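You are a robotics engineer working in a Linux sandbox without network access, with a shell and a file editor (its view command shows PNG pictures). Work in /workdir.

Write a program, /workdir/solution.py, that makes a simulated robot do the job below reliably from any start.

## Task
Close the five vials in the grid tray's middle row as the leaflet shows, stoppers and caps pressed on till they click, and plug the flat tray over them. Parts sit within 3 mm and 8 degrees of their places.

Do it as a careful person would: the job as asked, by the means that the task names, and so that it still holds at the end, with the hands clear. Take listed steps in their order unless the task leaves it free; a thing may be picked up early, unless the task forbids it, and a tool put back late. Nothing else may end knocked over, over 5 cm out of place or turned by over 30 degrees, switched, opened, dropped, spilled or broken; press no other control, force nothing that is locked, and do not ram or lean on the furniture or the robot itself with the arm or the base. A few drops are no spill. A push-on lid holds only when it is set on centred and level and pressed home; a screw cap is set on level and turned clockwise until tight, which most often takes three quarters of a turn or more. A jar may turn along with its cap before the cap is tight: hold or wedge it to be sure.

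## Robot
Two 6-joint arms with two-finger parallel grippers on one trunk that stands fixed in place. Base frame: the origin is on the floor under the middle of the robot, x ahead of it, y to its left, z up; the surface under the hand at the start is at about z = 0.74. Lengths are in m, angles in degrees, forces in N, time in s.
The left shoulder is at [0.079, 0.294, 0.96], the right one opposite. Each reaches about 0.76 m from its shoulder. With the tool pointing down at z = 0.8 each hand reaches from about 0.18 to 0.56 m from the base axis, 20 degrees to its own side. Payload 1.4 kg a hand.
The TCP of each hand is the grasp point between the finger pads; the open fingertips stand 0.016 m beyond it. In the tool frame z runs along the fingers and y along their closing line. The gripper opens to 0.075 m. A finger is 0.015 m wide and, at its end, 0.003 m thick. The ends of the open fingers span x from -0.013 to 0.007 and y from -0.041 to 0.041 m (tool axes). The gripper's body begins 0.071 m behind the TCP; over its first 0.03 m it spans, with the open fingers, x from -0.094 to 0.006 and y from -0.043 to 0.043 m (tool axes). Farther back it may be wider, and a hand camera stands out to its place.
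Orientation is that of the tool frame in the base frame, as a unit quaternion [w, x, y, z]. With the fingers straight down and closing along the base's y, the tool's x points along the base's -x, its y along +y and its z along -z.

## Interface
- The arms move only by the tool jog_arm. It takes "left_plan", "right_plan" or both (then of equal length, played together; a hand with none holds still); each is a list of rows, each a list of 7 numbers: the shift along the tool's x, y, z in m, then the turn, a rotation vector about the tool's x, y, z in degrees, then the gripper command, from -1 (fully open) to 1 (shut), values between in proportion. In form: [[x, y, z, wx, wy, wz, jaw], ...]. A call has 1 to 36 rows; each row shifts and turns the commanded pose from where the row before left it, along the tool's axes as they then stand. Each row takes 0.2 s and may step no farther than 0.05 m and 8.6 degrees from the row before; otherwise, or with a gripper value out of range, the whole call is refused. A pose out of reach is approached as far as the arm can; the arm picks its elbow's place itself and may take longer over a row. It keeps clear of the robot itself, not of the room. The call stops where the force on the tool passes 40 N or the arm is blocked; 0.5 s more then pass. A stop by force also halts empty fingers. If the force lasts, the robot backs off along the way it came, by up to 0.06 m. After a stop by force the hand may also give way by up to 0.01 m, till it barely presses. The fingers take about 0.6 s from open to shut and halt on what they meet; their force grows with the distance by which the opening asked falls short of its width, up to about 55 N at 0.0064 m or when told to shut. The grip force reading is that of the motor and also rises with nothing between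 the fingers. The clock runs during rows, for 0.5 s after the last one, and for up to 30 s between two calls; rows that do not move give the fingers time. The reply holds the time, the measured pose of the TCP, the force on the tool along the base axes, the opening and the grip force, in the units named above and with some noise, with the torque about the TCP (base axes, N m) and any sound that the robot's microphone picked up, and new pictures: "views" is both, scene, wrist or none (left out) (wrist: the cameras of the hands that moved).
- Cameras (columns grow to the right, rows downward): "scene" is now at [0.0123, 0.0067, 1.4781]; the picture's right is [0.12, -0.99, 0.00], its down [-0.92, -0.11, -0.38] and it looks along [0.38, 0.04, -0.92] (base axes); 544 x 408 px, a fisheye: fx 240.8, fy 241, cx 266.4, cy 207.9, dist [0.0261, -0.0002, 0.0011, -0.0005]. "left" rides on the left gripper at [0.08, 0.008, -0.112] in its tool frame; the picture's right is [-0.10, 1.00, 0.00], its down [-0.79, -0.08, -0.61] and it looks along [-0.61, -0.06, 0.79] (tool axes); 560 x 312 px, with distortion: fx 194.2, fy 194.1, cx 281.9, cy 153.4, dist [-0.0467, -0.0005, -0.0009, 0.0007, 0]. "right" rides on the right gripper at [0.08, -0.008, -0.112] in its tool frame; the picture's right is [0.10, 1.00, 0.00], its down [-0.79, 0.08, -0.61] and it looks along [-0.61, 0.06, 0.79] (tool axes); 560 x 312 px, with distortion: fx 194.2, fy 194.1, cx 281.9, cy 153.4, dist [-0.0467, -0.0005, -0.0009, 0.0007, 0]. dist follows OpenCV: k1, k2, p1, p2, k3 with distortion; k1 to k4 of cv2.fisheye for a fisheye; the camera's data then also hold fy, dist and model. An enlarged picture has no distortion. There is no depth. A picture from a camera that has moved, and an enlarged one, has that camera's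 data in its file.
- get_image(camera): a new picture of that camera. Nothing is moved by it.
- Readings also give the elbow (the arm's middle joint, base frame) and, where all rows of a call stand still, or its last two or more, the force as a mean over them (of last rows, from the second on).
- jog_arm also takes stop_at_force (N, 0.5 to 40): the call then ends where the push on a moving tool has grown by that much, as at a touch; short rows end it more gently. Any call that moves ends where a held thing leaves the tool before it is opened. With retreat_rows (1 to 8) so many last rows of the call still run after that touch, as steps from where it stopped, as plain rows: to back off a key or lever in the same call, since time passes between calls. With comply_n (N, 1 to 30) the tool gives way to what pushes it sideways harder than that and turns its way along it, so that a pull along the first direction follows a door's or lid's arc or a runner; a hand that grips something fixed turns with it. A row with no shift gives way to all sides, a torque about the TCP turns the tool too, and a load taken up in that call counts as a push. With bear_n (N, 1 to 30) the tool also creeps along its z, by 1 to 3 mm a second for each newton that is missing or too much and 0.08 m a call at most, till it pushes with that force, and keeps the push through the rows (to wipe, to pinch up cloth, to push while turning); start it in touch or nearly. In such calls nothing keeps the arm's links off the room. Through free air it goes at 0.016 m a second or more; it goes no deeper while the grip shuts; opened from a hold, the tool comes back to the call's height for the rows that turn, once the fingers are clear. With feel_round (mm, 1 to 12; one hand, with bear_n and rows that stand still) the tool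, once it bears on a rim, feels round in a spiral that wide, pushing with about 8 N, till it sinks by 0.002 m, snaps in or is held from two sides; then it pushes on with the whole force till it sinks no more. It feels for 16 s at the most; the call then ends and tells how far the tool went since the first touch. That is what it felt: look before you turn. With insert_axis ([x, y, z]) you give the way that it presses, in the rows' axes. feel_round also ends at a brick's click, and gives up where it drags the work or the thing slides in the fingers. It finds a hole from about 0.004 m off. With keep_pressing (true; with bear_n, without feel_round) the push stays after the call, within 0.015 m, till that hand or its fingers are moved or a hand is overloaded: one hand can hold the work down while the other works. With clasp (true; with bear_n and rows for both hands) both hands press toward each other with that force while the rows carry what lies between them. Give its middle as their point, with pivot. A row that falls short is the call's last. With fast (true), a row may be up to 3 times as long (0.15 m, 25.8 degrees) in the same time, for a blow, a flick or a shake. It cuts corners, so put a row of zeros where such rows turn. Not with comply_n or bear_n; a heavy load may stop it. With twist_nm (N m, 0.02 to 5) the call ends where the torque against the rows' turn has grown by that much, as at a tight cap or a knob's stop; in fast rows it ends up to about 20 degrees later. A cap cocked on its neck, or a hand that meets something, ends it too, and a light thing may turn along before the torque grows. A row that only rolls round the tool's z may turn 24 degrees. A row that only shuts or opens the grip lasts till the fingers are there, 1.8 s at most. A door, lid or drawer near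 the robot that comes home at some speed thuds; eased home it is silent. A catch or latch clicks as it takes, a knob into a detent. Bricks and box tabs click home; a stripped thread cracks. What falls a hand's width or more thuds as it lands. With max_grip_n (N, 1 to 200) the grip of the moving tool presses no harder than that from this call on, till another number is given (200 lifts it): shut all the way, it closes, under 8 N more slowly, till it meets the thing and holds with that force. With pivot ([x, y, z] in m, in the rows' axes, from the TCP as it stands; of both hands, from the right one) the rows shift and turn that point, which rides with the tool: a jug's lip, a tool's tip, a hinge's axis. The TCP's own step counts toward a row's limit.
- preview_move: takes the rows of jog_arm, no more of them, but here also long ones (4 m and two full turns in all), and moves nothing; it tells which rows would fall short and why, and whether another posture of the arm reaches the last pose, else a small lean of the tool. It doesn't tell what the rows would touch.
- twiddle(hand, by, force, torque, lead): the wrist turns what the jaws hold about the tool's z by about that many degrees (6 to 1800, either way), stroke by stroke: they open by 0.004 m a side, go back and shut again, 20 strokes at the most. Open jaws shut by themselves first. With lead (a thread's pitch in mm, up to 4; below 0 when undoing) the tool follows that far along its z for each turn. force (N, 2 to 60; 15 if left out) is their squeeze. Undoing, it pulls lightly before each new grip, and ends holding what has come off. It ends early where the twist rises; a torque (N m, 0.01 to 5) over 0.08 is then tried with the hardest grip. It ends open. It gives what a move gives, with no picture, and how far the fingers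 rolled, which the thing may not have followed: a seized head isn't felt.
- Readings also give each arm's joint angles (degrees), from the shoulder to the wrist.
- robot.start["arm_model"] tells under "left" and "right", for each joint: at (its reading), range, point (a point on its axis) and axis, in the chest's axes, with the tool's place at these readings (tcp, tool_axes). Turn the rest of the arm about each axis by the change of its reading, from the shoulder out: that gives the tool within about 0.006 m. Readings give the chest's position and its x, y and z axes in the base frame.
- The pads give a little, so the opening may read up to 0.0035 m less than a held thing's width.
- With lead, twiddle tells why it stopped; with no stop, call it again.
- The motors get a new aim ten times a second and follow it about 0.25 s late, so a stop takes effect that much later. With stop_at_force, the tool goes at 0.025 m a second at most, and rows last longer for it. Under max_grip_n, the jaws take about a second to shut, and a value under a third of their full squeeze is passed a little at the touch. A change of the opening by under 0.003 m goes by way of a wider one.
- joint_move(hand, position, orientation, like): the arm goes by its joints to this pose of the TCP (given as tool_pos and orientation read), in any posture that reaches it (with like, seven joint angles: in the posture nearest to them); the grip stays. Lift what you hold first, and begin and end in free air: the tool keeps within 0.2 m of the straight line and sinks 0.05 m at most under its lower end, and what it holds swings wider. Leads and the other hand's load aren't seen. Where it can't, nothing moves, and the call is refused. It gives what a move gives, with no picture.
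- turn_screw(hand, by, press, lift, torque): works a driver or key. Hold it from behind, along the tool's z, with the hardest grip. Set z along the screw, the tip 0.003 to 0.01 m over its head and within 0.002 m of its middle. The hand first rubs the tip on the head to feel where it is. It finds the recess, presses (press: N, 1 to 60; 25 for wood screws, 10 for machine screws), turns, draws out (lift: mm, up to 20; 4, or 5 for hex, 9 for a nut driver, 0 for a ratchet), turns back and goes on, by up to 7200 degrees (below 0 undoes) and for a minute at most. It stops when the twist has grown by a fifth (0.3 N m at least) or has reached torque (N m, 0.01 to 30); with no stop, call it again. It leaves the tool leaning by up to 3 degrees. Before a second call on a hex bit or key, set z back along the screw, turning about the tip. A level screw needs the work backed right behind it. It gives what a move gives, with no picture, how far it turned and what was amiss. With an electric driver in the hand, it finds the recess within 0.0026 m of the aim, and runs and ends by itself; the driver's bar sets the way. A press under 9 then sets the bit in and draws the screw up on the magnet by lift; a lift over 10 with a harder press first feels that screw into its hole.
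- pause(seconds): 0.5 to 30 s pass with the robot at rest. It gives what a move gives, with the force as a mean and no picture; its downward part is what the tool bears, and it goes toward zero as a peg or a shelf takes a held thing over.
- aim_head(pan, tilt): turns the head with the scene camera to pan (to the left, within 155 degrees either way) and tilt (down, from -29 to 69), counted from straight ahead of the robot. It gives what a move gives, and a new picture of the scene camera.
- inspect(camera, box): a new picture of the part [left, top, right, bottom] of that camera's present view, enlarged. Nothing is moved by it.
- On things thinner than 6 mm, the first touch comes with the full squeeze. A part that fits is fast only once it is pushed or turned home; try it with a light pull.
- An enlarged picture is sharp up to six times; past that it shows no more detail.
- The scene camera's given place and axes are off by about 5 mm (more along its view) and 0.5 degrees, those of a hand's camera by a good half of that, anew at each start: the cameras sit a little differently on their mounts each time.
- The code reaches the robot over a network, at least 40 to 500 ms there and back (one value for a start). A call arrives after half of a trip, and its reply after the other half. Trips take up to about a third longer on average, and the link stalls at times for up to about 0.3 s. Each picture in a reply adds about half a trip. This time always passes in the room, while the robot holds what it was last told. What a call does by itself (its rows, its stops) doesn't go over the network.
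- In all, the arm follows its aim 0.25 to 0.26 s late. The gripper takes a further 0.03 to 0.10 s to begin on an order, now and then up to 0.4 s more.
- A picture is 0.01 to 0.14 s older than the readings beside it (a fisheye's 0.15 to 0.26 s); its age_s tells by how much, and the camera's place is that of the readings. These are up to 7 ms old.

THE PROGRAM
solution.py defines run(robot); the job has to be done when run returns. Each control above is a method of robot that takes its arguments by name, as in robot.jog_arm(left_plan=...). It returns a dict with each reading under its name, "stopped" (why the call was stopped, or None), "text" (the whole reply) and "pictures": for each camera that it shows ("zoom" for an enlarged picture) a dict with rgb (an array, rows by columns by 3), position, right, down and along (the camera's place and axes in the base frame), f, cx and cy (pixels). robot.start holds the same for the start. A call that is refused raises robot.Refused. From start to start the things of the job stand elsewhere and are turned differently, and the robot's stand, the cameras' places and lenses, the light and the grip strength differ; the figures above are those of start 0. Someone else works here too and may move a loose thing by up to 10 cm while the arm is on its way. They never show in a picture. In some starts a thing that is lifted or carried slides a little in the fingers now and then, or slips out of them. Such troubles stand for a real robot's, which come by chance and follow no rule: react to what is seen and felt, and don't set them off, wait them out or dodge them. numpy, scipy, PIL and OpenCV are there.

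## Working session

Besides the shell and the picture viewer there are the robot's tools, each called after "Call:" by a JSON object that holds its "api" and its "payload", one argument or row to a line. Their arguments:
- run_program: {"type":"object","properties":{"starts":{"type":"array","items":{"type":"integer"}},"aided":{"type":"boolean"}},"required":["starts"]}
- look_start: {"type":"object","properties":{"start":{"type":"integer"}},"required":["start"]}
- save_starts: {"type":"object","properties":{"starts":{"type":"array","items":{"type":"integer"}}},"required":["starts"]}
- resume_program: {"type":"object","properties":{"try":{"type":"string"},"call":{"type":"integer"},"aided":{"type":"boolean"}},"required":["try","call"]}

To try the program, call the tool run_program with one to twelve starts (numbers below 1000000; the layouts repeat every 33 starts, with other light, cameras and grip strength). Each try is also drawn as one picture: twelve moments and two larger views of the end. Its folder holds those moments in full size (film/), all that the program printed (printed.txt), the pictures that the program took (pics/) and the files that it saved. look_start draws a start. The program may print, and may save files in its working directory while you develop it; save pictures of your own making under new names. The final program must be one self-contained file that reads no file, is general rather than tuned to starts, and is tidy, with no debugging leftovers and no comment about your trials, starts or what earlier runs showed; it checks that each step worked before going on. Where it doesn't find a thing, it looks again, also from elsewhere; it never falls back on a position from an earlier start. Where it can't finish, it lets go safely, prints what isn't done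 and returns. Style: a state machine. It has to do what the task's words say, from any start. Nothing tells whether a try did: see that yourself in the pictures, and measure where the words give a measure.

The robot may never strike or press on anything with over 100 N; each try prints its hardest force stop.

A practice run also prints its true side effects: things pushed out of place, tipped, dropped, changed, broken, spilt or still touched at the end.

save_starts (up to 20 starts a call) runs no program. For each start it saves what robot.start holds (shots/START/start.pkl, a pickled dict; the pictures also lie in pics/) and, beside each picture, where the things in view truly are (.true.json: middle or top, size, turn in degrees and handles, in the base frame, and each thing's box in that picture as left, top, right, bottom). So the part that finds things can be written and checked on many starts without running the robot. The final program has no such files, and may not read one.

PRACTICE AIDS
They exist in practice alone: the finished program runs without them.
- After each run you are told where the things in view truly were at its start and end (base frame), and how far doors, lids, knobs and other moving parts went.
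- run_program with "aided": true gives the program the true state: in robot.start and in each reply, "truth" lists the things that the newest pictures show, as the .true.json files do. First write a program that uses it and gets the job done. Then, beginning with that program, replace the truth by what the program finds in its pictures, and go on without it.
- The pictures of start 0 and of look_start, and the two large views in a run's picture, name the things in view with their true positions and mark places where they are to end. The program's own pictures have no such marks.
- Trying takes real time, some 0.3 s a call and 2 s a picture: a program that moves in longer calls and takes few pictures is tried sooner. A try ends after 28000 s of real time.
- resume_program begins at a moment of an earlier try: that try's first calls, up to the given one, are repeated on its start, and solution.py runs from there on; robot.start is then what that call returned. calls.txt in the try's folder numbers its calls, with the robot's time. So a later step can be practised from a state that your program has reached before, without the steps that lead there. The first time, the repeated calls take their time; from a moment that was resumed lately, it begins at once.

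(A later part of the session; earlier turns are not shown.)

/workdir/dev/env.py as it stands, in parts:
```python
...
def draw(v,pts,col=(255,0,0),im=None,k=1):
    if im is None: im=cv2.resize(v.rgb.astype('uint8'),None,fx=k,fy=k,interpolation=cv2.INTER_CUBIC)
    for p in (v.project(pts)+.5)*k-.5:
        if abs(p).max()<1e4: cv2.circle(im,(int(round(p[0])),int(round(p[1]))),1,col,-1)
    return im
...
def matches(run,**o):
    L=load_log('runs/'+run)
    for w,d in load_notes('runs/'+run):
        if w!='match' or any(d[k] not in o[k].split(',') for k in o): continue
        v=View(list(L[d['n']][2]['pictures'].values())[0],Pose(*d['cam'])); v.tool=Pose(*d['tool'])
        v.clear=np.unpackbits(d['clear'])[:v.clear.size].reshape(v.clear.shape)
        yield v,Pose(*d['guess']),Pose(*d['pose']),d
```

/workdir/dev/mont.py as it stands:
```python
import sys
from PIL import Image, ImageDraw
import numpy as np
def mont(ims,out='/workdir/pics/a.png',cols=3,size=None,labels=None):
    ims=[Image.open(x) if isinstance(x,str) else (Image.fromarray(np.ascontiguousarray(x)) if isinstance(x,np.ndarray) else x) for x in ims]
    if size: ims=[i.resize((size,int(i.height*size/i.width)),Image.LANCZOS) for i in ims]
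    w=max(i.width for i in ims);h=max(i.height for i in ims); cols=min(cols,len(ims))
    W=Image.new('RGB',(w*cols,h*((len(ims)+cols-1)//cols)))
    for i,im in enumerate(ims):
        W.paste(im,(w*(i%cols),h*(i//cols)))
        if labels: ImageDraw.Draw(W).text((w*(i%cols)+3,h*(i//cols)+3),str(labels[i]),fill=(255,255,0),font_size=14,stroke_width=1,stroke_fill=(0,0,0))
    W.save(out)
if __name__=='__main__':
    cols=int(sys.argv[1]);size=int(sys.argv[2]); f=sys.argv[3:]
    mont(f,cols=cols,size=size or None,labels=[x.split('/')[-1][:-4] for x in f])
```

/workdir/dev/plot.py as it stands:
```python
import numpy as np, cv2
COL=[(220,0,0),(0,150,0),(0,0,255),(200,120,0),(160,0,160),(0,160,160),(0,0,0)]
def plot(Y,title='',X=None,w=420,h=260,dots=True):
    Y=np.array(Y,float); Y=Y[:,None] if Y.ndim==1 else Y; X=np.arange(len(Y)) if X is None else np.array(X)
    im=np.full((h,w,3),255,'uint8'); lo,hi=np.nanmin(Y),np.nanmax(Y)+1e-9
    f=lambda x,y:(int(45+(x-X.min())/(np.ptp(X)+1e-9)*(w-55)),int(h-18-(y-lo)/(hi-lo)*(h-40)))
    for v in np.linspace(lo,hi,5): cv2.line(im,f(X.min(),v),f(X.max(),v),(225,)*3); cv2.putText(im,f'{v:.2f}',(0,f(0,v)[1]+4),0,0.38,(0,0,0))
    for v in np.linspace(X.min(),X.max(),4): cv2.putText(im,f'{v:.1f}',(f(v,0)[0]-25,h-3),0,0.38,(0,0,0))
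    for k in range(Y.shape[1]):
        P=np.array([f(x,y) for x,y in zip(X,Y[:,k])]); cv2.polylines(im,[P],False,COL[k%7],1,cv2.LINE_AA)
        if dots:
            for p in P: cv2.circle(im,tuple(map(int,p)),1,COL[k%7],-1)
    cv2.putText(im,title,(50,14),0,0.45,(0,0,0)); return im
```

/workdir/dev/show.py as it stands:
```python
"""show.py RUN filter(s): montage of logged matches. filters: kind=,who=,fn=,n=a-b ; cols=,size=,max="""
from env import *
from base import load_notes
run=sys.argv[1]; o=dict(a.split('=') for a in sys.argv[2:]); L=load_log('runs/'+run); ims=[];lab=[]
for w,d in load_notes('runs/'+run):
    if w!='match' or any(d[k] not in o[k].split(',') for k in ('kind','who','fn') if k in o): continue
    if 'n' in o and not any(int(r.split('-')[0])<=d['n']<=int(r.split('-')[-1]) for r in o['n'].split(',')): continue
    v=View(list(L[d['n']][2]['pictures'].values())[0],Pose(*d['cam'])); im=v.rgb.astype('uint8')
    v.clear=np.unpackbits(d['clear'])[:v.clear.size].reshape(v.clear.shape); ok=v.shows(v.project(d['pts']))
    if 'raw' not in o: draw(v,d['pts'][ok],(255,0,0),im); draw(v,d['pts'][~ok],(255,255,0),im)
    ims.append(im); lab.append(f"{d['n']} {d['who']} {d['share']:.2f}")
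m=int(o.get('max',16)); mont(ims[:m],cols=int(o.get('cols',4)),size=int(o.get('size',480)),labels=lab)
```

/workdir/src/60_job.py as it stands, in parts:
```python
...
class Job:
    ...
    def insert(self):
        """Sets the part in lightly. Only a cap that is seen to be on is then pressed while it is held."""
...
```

```bash
cd /workdir
sed -n '5,24p' runs/019_start1/printed.txt | cut -c1-170; grep -A4 "^#8[67].*CHOOSE" runs/019_start1/printed.txt | cut -c1-220; echo; awk '/^#(54[0-9]|6[7-9][0-9]|70[0-9]).*CHOOSE/{c=7} c&&c--' runs/019_start5/printed.txt | cut -c1-220; echo; grep -B12 "has turned" runs/019_start7/printed.txt | head -13| cut -c1-320; grep -B4 "^pick" runs/019_start16/printed.txt | cut -c1-220
cat > /tmp/v.py <<'E'
import sys; sys.path.insert(0,'/workdir/dev')
from env import *
ims=[];lab=[]
for run,lo,hi in (('019_start1',870,892),('019_start5',550,553),('019_start5',680,718),('019_start16',365,368)):
    for v,g,p,d in matches(run):
        if lo<=d['n']<=hi: ims.append(draw(v,d['pts'])); lab.append(f"{run[9:]} {d['n']} {d['share']:.2f}")
mont(ims,cols=4,size=480,labels=lab)
E
python3 /tmp/v.py
```

```text
#9 t=8 CALIBRATE vial [0 0 0 0 0]
   learn 27.1 [0.2]
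   learn 4.4 [1.  1.1]
   learn 3.9 [0.7 2.  0.5]
   learn 60.3 [ 0.5  3.   0.5 60.2]
   learn 56.0 [ 0.6  2.7  1.3 59.6 56.2]
   learn 58.3 [ 0.6  2.8  1.5 59.6 56.  58.3]
   learn 60.0 [ 0.3  3.2  2.3 59.4 55.4 57.9 59.9]
calibrate: the right hand's views of the grid tray do not agree
#26 t=63 RECOVER vial [0 0 0 0 0]
#28 t=66 SURVEY vial [0 0 0 0 0]
   seen [5, 5, 5, 1] tray [563.7 -82.6 768. ] 90.4
#36 t=72 CHOOSE vial [0 0 0 0 0]
   plan right seat 1 cost 1.6 part [415.8 -57.3 740. ] tilt 0 slant 25 [-4.7  0.  38.7] [ 33.  35.  18.  12.   7. -16.] [ 20.  53. -19.  30.  -4.   8.]
#36 t=72 CALIBRATE vial [0 0 0 0 0]
   learn 28.2 [0.2]
   learn 3.1 [0.2 0.5]
   learn 4.4 [1.  0.4 2.3]
   learn 3.4 [1.  0.6 2.3 1.7]
   learn 2.5 [1.2 0.5 1.8 1.6 1.2]
#875 t=1071 CHOOSE cap [3 3 3 2 3]
   plan right seat 3 cost 4.9 part [ 704.  -218.9  740. ] tilt 0 slant 48 [-7.4  0.  19.1] [  2.  79. -53.  23.  21. -18.] [ 18.  57. -23.  27.  37. -41.]
#875 t=1071 PICK cap [3 3 3 2 3]
    #878 resting [ 3.2  0.1 -0.9] [0.1 0.1 0. ] tilt 0.1 0.26 38
pick: the cap is not where it was seen

#677 t=812 CHOOSE stopper [2 2 2 2 1]
   plan left seat 4 cost 0.2 part [430.3 229.4 740. ] tilt 0 slant 25 [-5.2  0.  23.3] [ -4.  33.  24.  24. -25.  71.] [-15.  38.   2.  38. -24.  61.]
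#677 t=812 PICK stopper [2 2 2 2 1]
    #679 resting [-1.2 -4.9 -1.6] [ 0.   0.1 -0. ] tilt 0.1 0.96 106
    #683 resting [0.1 9.9 6. ] [ 0.1 -0.1  0. ] tilt 0.2 0.52 59
pick: the stopper is not in the grip
#693 t=839 RECOVER stopper [2 2 2 2 1]
#703 t=848 CHOOSE stopper [2 2 2 2 1]
   plan left seat 4 cost 0.5 part [430.3 229.4 740. ] tilt 0 slant 35 [-6.1  0.  22.8] [  0.  33.  27.  21. -35.  75.] [-11.  36.   8.  31. -34.  63.]
#703 t=848 PICK stopper [2 2 2 2 1]
    #705 resting [-1.3 -4.9 -1.9] [0.1 0.1 0. ] tilt 0.2 0.9 104
    #709 resting [-0.6 10.3  4.9] [-0.   0.2  0. ] tilt 0.3 0.52 61
pick: the stopper is not in the grip
#717 t=873 RECOVER stopper [2 2 2 2 1]

   seen [0, 1, 5, 1] tray [528.7  76.3 768. ] 86.8
#568 t=755 CHOOSE stopper [2 2 2 2 1]
   plan left seat 4 cost 0.9 part [287.4 318.  740. ] tilt 0 slant 10 [ 0.7  0.  22.5] [ 4. 31. 34. 35.  1.  3.] [ -7.  55. -26.  59.  -9. -95.]
#568 t=755 PICK stopper [2 2 2 2 1]
    #570 resting [-4.2  0.5 -0.5] [-0.   0.1  0. ] tilt 0.1 0.97 90
    #574 resting [ 0.1  1.  -0.3] [ 0.   0.1 -0. ] tilt 0.2 0.94 87
    #578 held [2.9 0.2 0.7] [ -0.1 -24.1  -0. ] tilt 23.8 0.78 40
#579 t=775 CARRY stopper [2 2 2 2 1]
    #581 tray [-1.7 -2.7 -1.7] [ 0.5  0.2 -0.2] tilt 0.6 0.86 183
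#581 t=782 ALIGN stopper [2 2 2 2 1]
    #583 tray [ 0.4  0.1 -0.8] [ 0. -0. -0.] tilt 0.6 0.87 182
    #584 held [-0.3 -0.4 -0.3] [-3.4  0.2 -0. ] tilt 3.0 0.86 43
align: the stopper has turned in the fingers
#365 t=488 CHOOSE stopper [1 1 1 1 2]
   plan right seat 0 cost 1.4 part [ 436.2 -138.4  740. ] tilt 0 slant 45 [-7.   0.  21.9] [ 35.  37.  27.   7. -41.  62.] [ 21.  63. -34.  19.  -5.   9.]
#365 t=488 PICK stopper [1 1 1 1 2]
    #367 resting [-7.5  6.6 13.2] [0. 0. 0.] tilt 0.0 0.0 0
pick: the stopper is not where it was seen
```

View /workdir/pics/a.png

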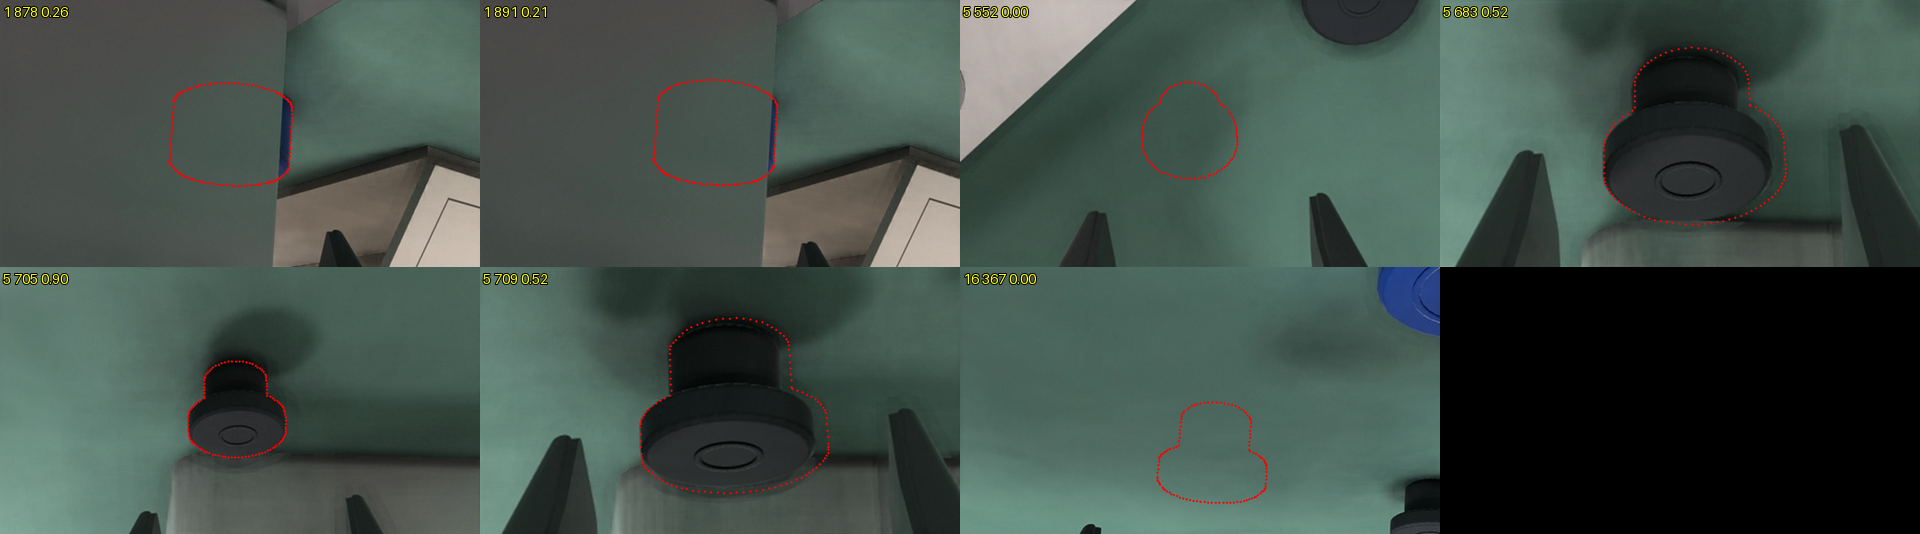

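```bash
cd /workdir && cat > dev/retries.py <<'E'
"""for each part that needed more than one INSERT: the ends of its descents"""
import sys,re
for run in sys.argv[1:]:
    T=open(run+'/printed.txt').read()
    for blk in re.split(r'(?m)^(?=#\d+ t=\d+ CHOOSE)',T)[1:]:
        ins=re.split(r'(?m)^(?=#\d+ t=\d+ INSERT)',blk)[1:]
        if len(ins)<2: continue
        p=re.search(r'plan (\w)\w+ seat (\S+).*slant (\d+)',blk)
        print(run.split('_')[-1],ins[0].split()[3],*p.groups())
        for i in ins:
            i=re.split(r'(?m)^#\d+ t=\d+ (?!INSERT)',i)[0]
            lows=[''.join(re.findall(r'\([^)]*\)',l)[-2:]) for l in i.split('\n') if 'lower' in l]
            h=re.search(r'held (.*)',i); t=re.search(r'tray (\[.*?\])',i)
            print('  ',i.split()[0],*lows,'T',t and re.sub(' +',' ',t.group(1)),'H',h and re.sub(' +',' ',h.group(1)))
E
python3 dev/retries.py runs/019_start*; grep -h "seated" runs/019*/printed.txt | awk '{print $(NF-1)}' | sort -n | head -12 | tr '\n' ' '; python3 dev/show.py 019_start7 n=574-584 fn=sight_resting,sight_held size=480
```

```text
start1 vial l 1 50
   #269 (-0.2 0.4 10.9|3)(0.1 -0.3 10.3|5) T [-1. -0.2 -2.4] H [ 0.1 -0.2 0. ] [-0.3 -0.2 0. ] tilt 0.6 0.74 238
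   #286 (0.1 0.5 -3.4|6)(3.0 -0.2 -4.3|9) T [ 1. -2.4 -3.4] H [-0.5 0.4 0. ] [0.7 0.7 0. ] tilt 0.7 0.54 173
start10 stopper r 3 48
   #583 (2.9 0.8 4.2|5)(3.1 0.8 3.9|6) T [-2.5 2.5 -1.8] H [-0.2 -0. -0. ] [-0. 0.2 0. ] tilt 5.6 0.83 67
   #611 (3.1 0.7 3.2|5)(2.2 0.4 2.7|6) T [-2.9 1.6 -3. ] H [-0.2 0.1 -0. ] [ 0. -0. 0.] tilt 4.9 0.85 69
   #635 (5.3 -0.7 4.6|6)(4.6 -0.3 3.7|8) T [-1.7 0.2 -1.8] H [-0.1 -0.1 -0. ] [ 0. -0.1 -0. ] tilt 2.1 0.9 73
   #657 (3.0 0.0 2.8|7)(2.2 0.1 1.4|9) T [-3.3 0.6 -4.6] H [-0.1 0. -0. ] [0. 0.1 0. ] tilt 6.2 0.91 74
   #687 (2.8 0.5 2.8|8)(1.9 -0.1 1.0|12) T [-4.2 1.4 -4.8] H [-0.1 -0. -0. ] [0. 0.1 0. ] tilt 5.4 0.94 76
   #714 (2.3 1.3 3.3|7)(1.2 0.9 1.3|11) T [-2.9 -0.7 -3.7] H [-0.1 0. -0.1] [-0. -0. -0.] tilt 4.2 0.82 67
start10 cap r 1 42
   #883 (1.6 1.1 9.2|3)(3.1 -0.1 8.4|6) T [-0.4 -1.1 -1.5] H [-0.2 0. -0.1] [-0.1 2.6 0. ] tilt 1.7 0.97 101
   #902 (1.9 -0.4 -1.6|5)(2.4 -0.2 -2.2|7) (1.6 -0.6 -3.0|13)(3.3 -0.6 -4.9|14 snap) T [-0.5 -0.8 -2.6] H [0.1 0.1 0.2] [0. 0.2 0. ] tilt 1.3 0.97 101
start14 stopper l 3 40
   #537 (-0.6 -0.0 8.4|3)(1.8 -1.7 8.0|6) T [-1.1 -2.5 -0.8] H [ 0.1 -0. 0.1] [ 0. 0. -0.] tilt 1.3 0.99 77
   #553 (0.3 1.6 1.7|4)(2.2 0.8 1.3|8) T [-0.6 -0.2 -2.5] H [0. 0.1 0.1] [ 0.1 0. -0. ] tilt 0.8 0.92 72
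start14 cap l 3 40
   #784 (0.9 0.8 9.4|5)(2.7 0.3 8.7|6) T [-0.7 -1.3 -0.3] H [-0.7 0. -1. ] [1.2 0.5 0. ] tilt 0.4 1.0 102
   #805 (1.8 0.1 -2.3|5)(2.6 -0.7 -3.1|8) (-0.5 -0.7 -2.3|10 snap) T [-1.7 -1.4 -3.5] H [0.2 0.1 0.1] [ 0.2 0.1 -0. ] tilt 1.7 0.69 70
start16 cap l 2 50
   #885 (1.1 0.4 9.1|3)(2.6 1.6 9.4|5) T [-1.3 -1.7 -2.3] H [ 0.2 -0.2 -0.1] [-0.3 -0.2 0. ] tilt 1.2 0.99 99
   #905 (1.8 0.8 0.2|5)(2.5 0.6 -0.3|7) (0.4 -1.0 -1.3|8 snap) T [-0.2 -0.5 -1.3] H [ 2.1 2.4 -1.1] [6.1 4.4 0. ] tilt 6.3 0.47 54
start3 vial l 0 40
   #166 (0.7 -0.0 12.2|4)(0.7 -0.5 11.7|6) T [-1. -0.3 -2.7] H [-0.2 -0. -0.2] [-0. 0.1 -0. ] tilt 0.5 0.78 248
   #182 (0.0 -0.7 -2.2|5)(0.2 0.4 -3.5|10) T [ 0.2 0.2 -3.1] H [-0.5 0.4 0.1] [ 0.1 0.1 -0. ] tilt 0.6 0.62 200
start3 stopper l 4 30
   #336 (-0.2 0.1 8.1|4)(0.3 0.2 7.3|6) T [-0.3 -0.6 -0.8] H [-0.1 0.2 0.1] [ 0.1 0.2 -0. ] tilt 0.5 0.95 71
   #350 (-0.3 0.6 0.1|4)(2.3 0.2 0.3|9) T [-0.6 0.1 -2.9] H [-0.1 0.2 0.1] [-0. 0. -0.] tilt 0.9 0.86 65
start3 stopper r 0 40
   #586 (1.8 -0.4 3.8|4)(3.6 -0.1 3.4|7) T [-0.9 0.5 -2.2] H [-0.2 -0.2 0. ] [ 0.1 -0.1 -0. ] tilt 1.3 0.96 76
   #603 (1.6 -1.6 3.9|4)(3.2 -1.9 3.1|6) T [-0.4 -0.7 -2.5] H [-0. -0.1 0.1] [-0. -0. 0.] tilt 0.5 0.96 75
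   #624 (3.1 -0.9 2.6|7)(3.0 -0.3 1.6|8) T [-1.2 -0.8 -4. ] H [-0.1 -0.1 0.1] [-0.1 0. 0. ] tilt 1.4 0.96 76
start3 cap l 4 30
   #754 (0.5 1.1 10.4|2)(0.6 1.2 9.0|5) T [ 0. 0. -1.2] H [ 0. -0.2 -0.1] [-0. -0. 0.] tilt 0.8 0.98 95
   #770 (0.2 0.4 -1.1|4)(0.8 0.7 -1.6|7) (0.0 -1.5 -1.6|10 snap) T [-0.3 0.8 -2.5] H [0.1 0.1 0. ] [ 0.1 0. -0. ] tilt 0.7 1.0 97
start3 cap l 3 35
   #824 (1.1 0.0 6.5|5)(3.2 -0.9 5.5|8) T [-1.1 -1.1 -2.8] H [-0.8 0.9 -1.9] [ 3.1 1.4 -0. ] tilt 1.6 0.98 101
   #846 (0.8 -0.1 -1.0|3)(1.5 0.9 -1.6|6) (0.3 -0.8 -1.3|8)(-0.5 -1.2 -2.8|8 snap) T [-0.3 0.8 -1.8] H [0. 0.1 0.1] [ 0.2 0.1 -0. ] tilt 1.6 0.7 72
start3 cap l 2 35
   #899 (0.4 -0.3 9.1|3)(1.0 1.0 7.6|6) T [-0.6 -0.7 -2.2] H [-0.1 0.2 -0.1] [3. 1.9 0. ] tilt 2.6 0.95 94
   #914 (1.5 0.1 -0.8|4)(1.6 0.4 -1.3|6) (0.5 -2.2 -2.0|10 snap) T [-0.8 -0.6 -2.6] H [-0.1 0.3 0. ] [2.9 1.8 0. ] tilt 1.8 0.85 84
start5 stopper l 1 20
   #331 (0.4 -1.1 6.2|4)(0.4 -1.0 5.6|6) T [-0.3 0.5 -2.2] H [0. 0.3 0.2] [ 1.9 -0.1 -0.2] tilt 2.0 1.0 71
   #348 (-0.0 0.8 0.9|5)(0.8 0.0 -0.2|11) T [-1.1 -0.3 -2.6] H [-0. 0.1 0.2] [ 0. -0. -0.] tilt 0.7 0.93 66
start5 stopper r 0 25
   #412 (0.7 -1.9 7.6|2)(3.1 -3.4 6.5|7) T [-1.4 0.5 -1.9] H [-0.1 0. -0. ] [-0.2 0. 0. ] tilt 1.1 0.99 75
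   #427 (-0.0 -0.4 3.7|5)(0.9 0.3 2.9|12) T [-0.7 -0.4 -2.7] H [0. 0.1 0.1] [ 0.5 0. -0. ] tilt 1.1 0.91 69
start5 stopper l 3 20
   #492 (-0.2 -1.1 6.8|6)(-0.2 -1.0 6.4|8) T [ 0.4 0.5 -1.3] H [0. 0.4 0.2] [ 0.5 -0. -0. ] tilt 1.1 0.99 69
   #512 (0.2 0.3 2.7|5)(0.0 0.5 2.2|8) T [-0. 1.2 -1.3] H [-0. 0.2 0.1] [ 0.1 0. -0. ] tilt 0.5 0.99 69
start5 stopper l 2 20
   #580 (0.4 -0.1 4.9|5)(0.4 0.2 4.1|8) T [ 0. 0.1 -1.2] H [0. 0.3 0.1] [ 0.5 -0. -0. ] tilt 0.3 0.96 68
   #596 (0.1 0.1 3.1|6)(0.8 0.3 2.4|6) T [-1.5 -1. -2.7] H [0. 0.1 0.1] [-0.1 0. 0. ] tilt 0.9 0.86 61
   #615 (0.4 0.3 3.9|6)(0.4 0.7 2.9|10) T [ 0.1 1.3 -2.6] H [-0.1 -0. 0.1] [-0.2 0. 0. ] tilt 0.8 0.85 60
   #637 (-0.2 0.4 3.8|6)(-0.2 0.3 3.1|8) T [-0.6 0.1 -2.1] H [-0.2 0. -0. ] [-0.2 0. 0. ] tilt 0.9 0.89 63
start7 cap l 2 25
   #743 (-0.4 0.4 9.5|4)(0.8 0.0 8.4|8) T [-0.9 -0.6 -1. ] H [-0.4 0.8 -1.6] [3.4 0.4 0. ] tilt 2.8 0.91 79
   #762 (0.3 -0.3 -0.0|4)(1.3 -1.1 -1.5|10 snap)  T [-1.4 -1.5 -1.8] H [ 0. -0. -0.1] [1.5 0.2 0. ] tilt 0.6 1.0 87
0.54 0.68 0.77 0.78 0.79 0.8 0.8 0.83 0.84 0.85 0.85 0.85 
```

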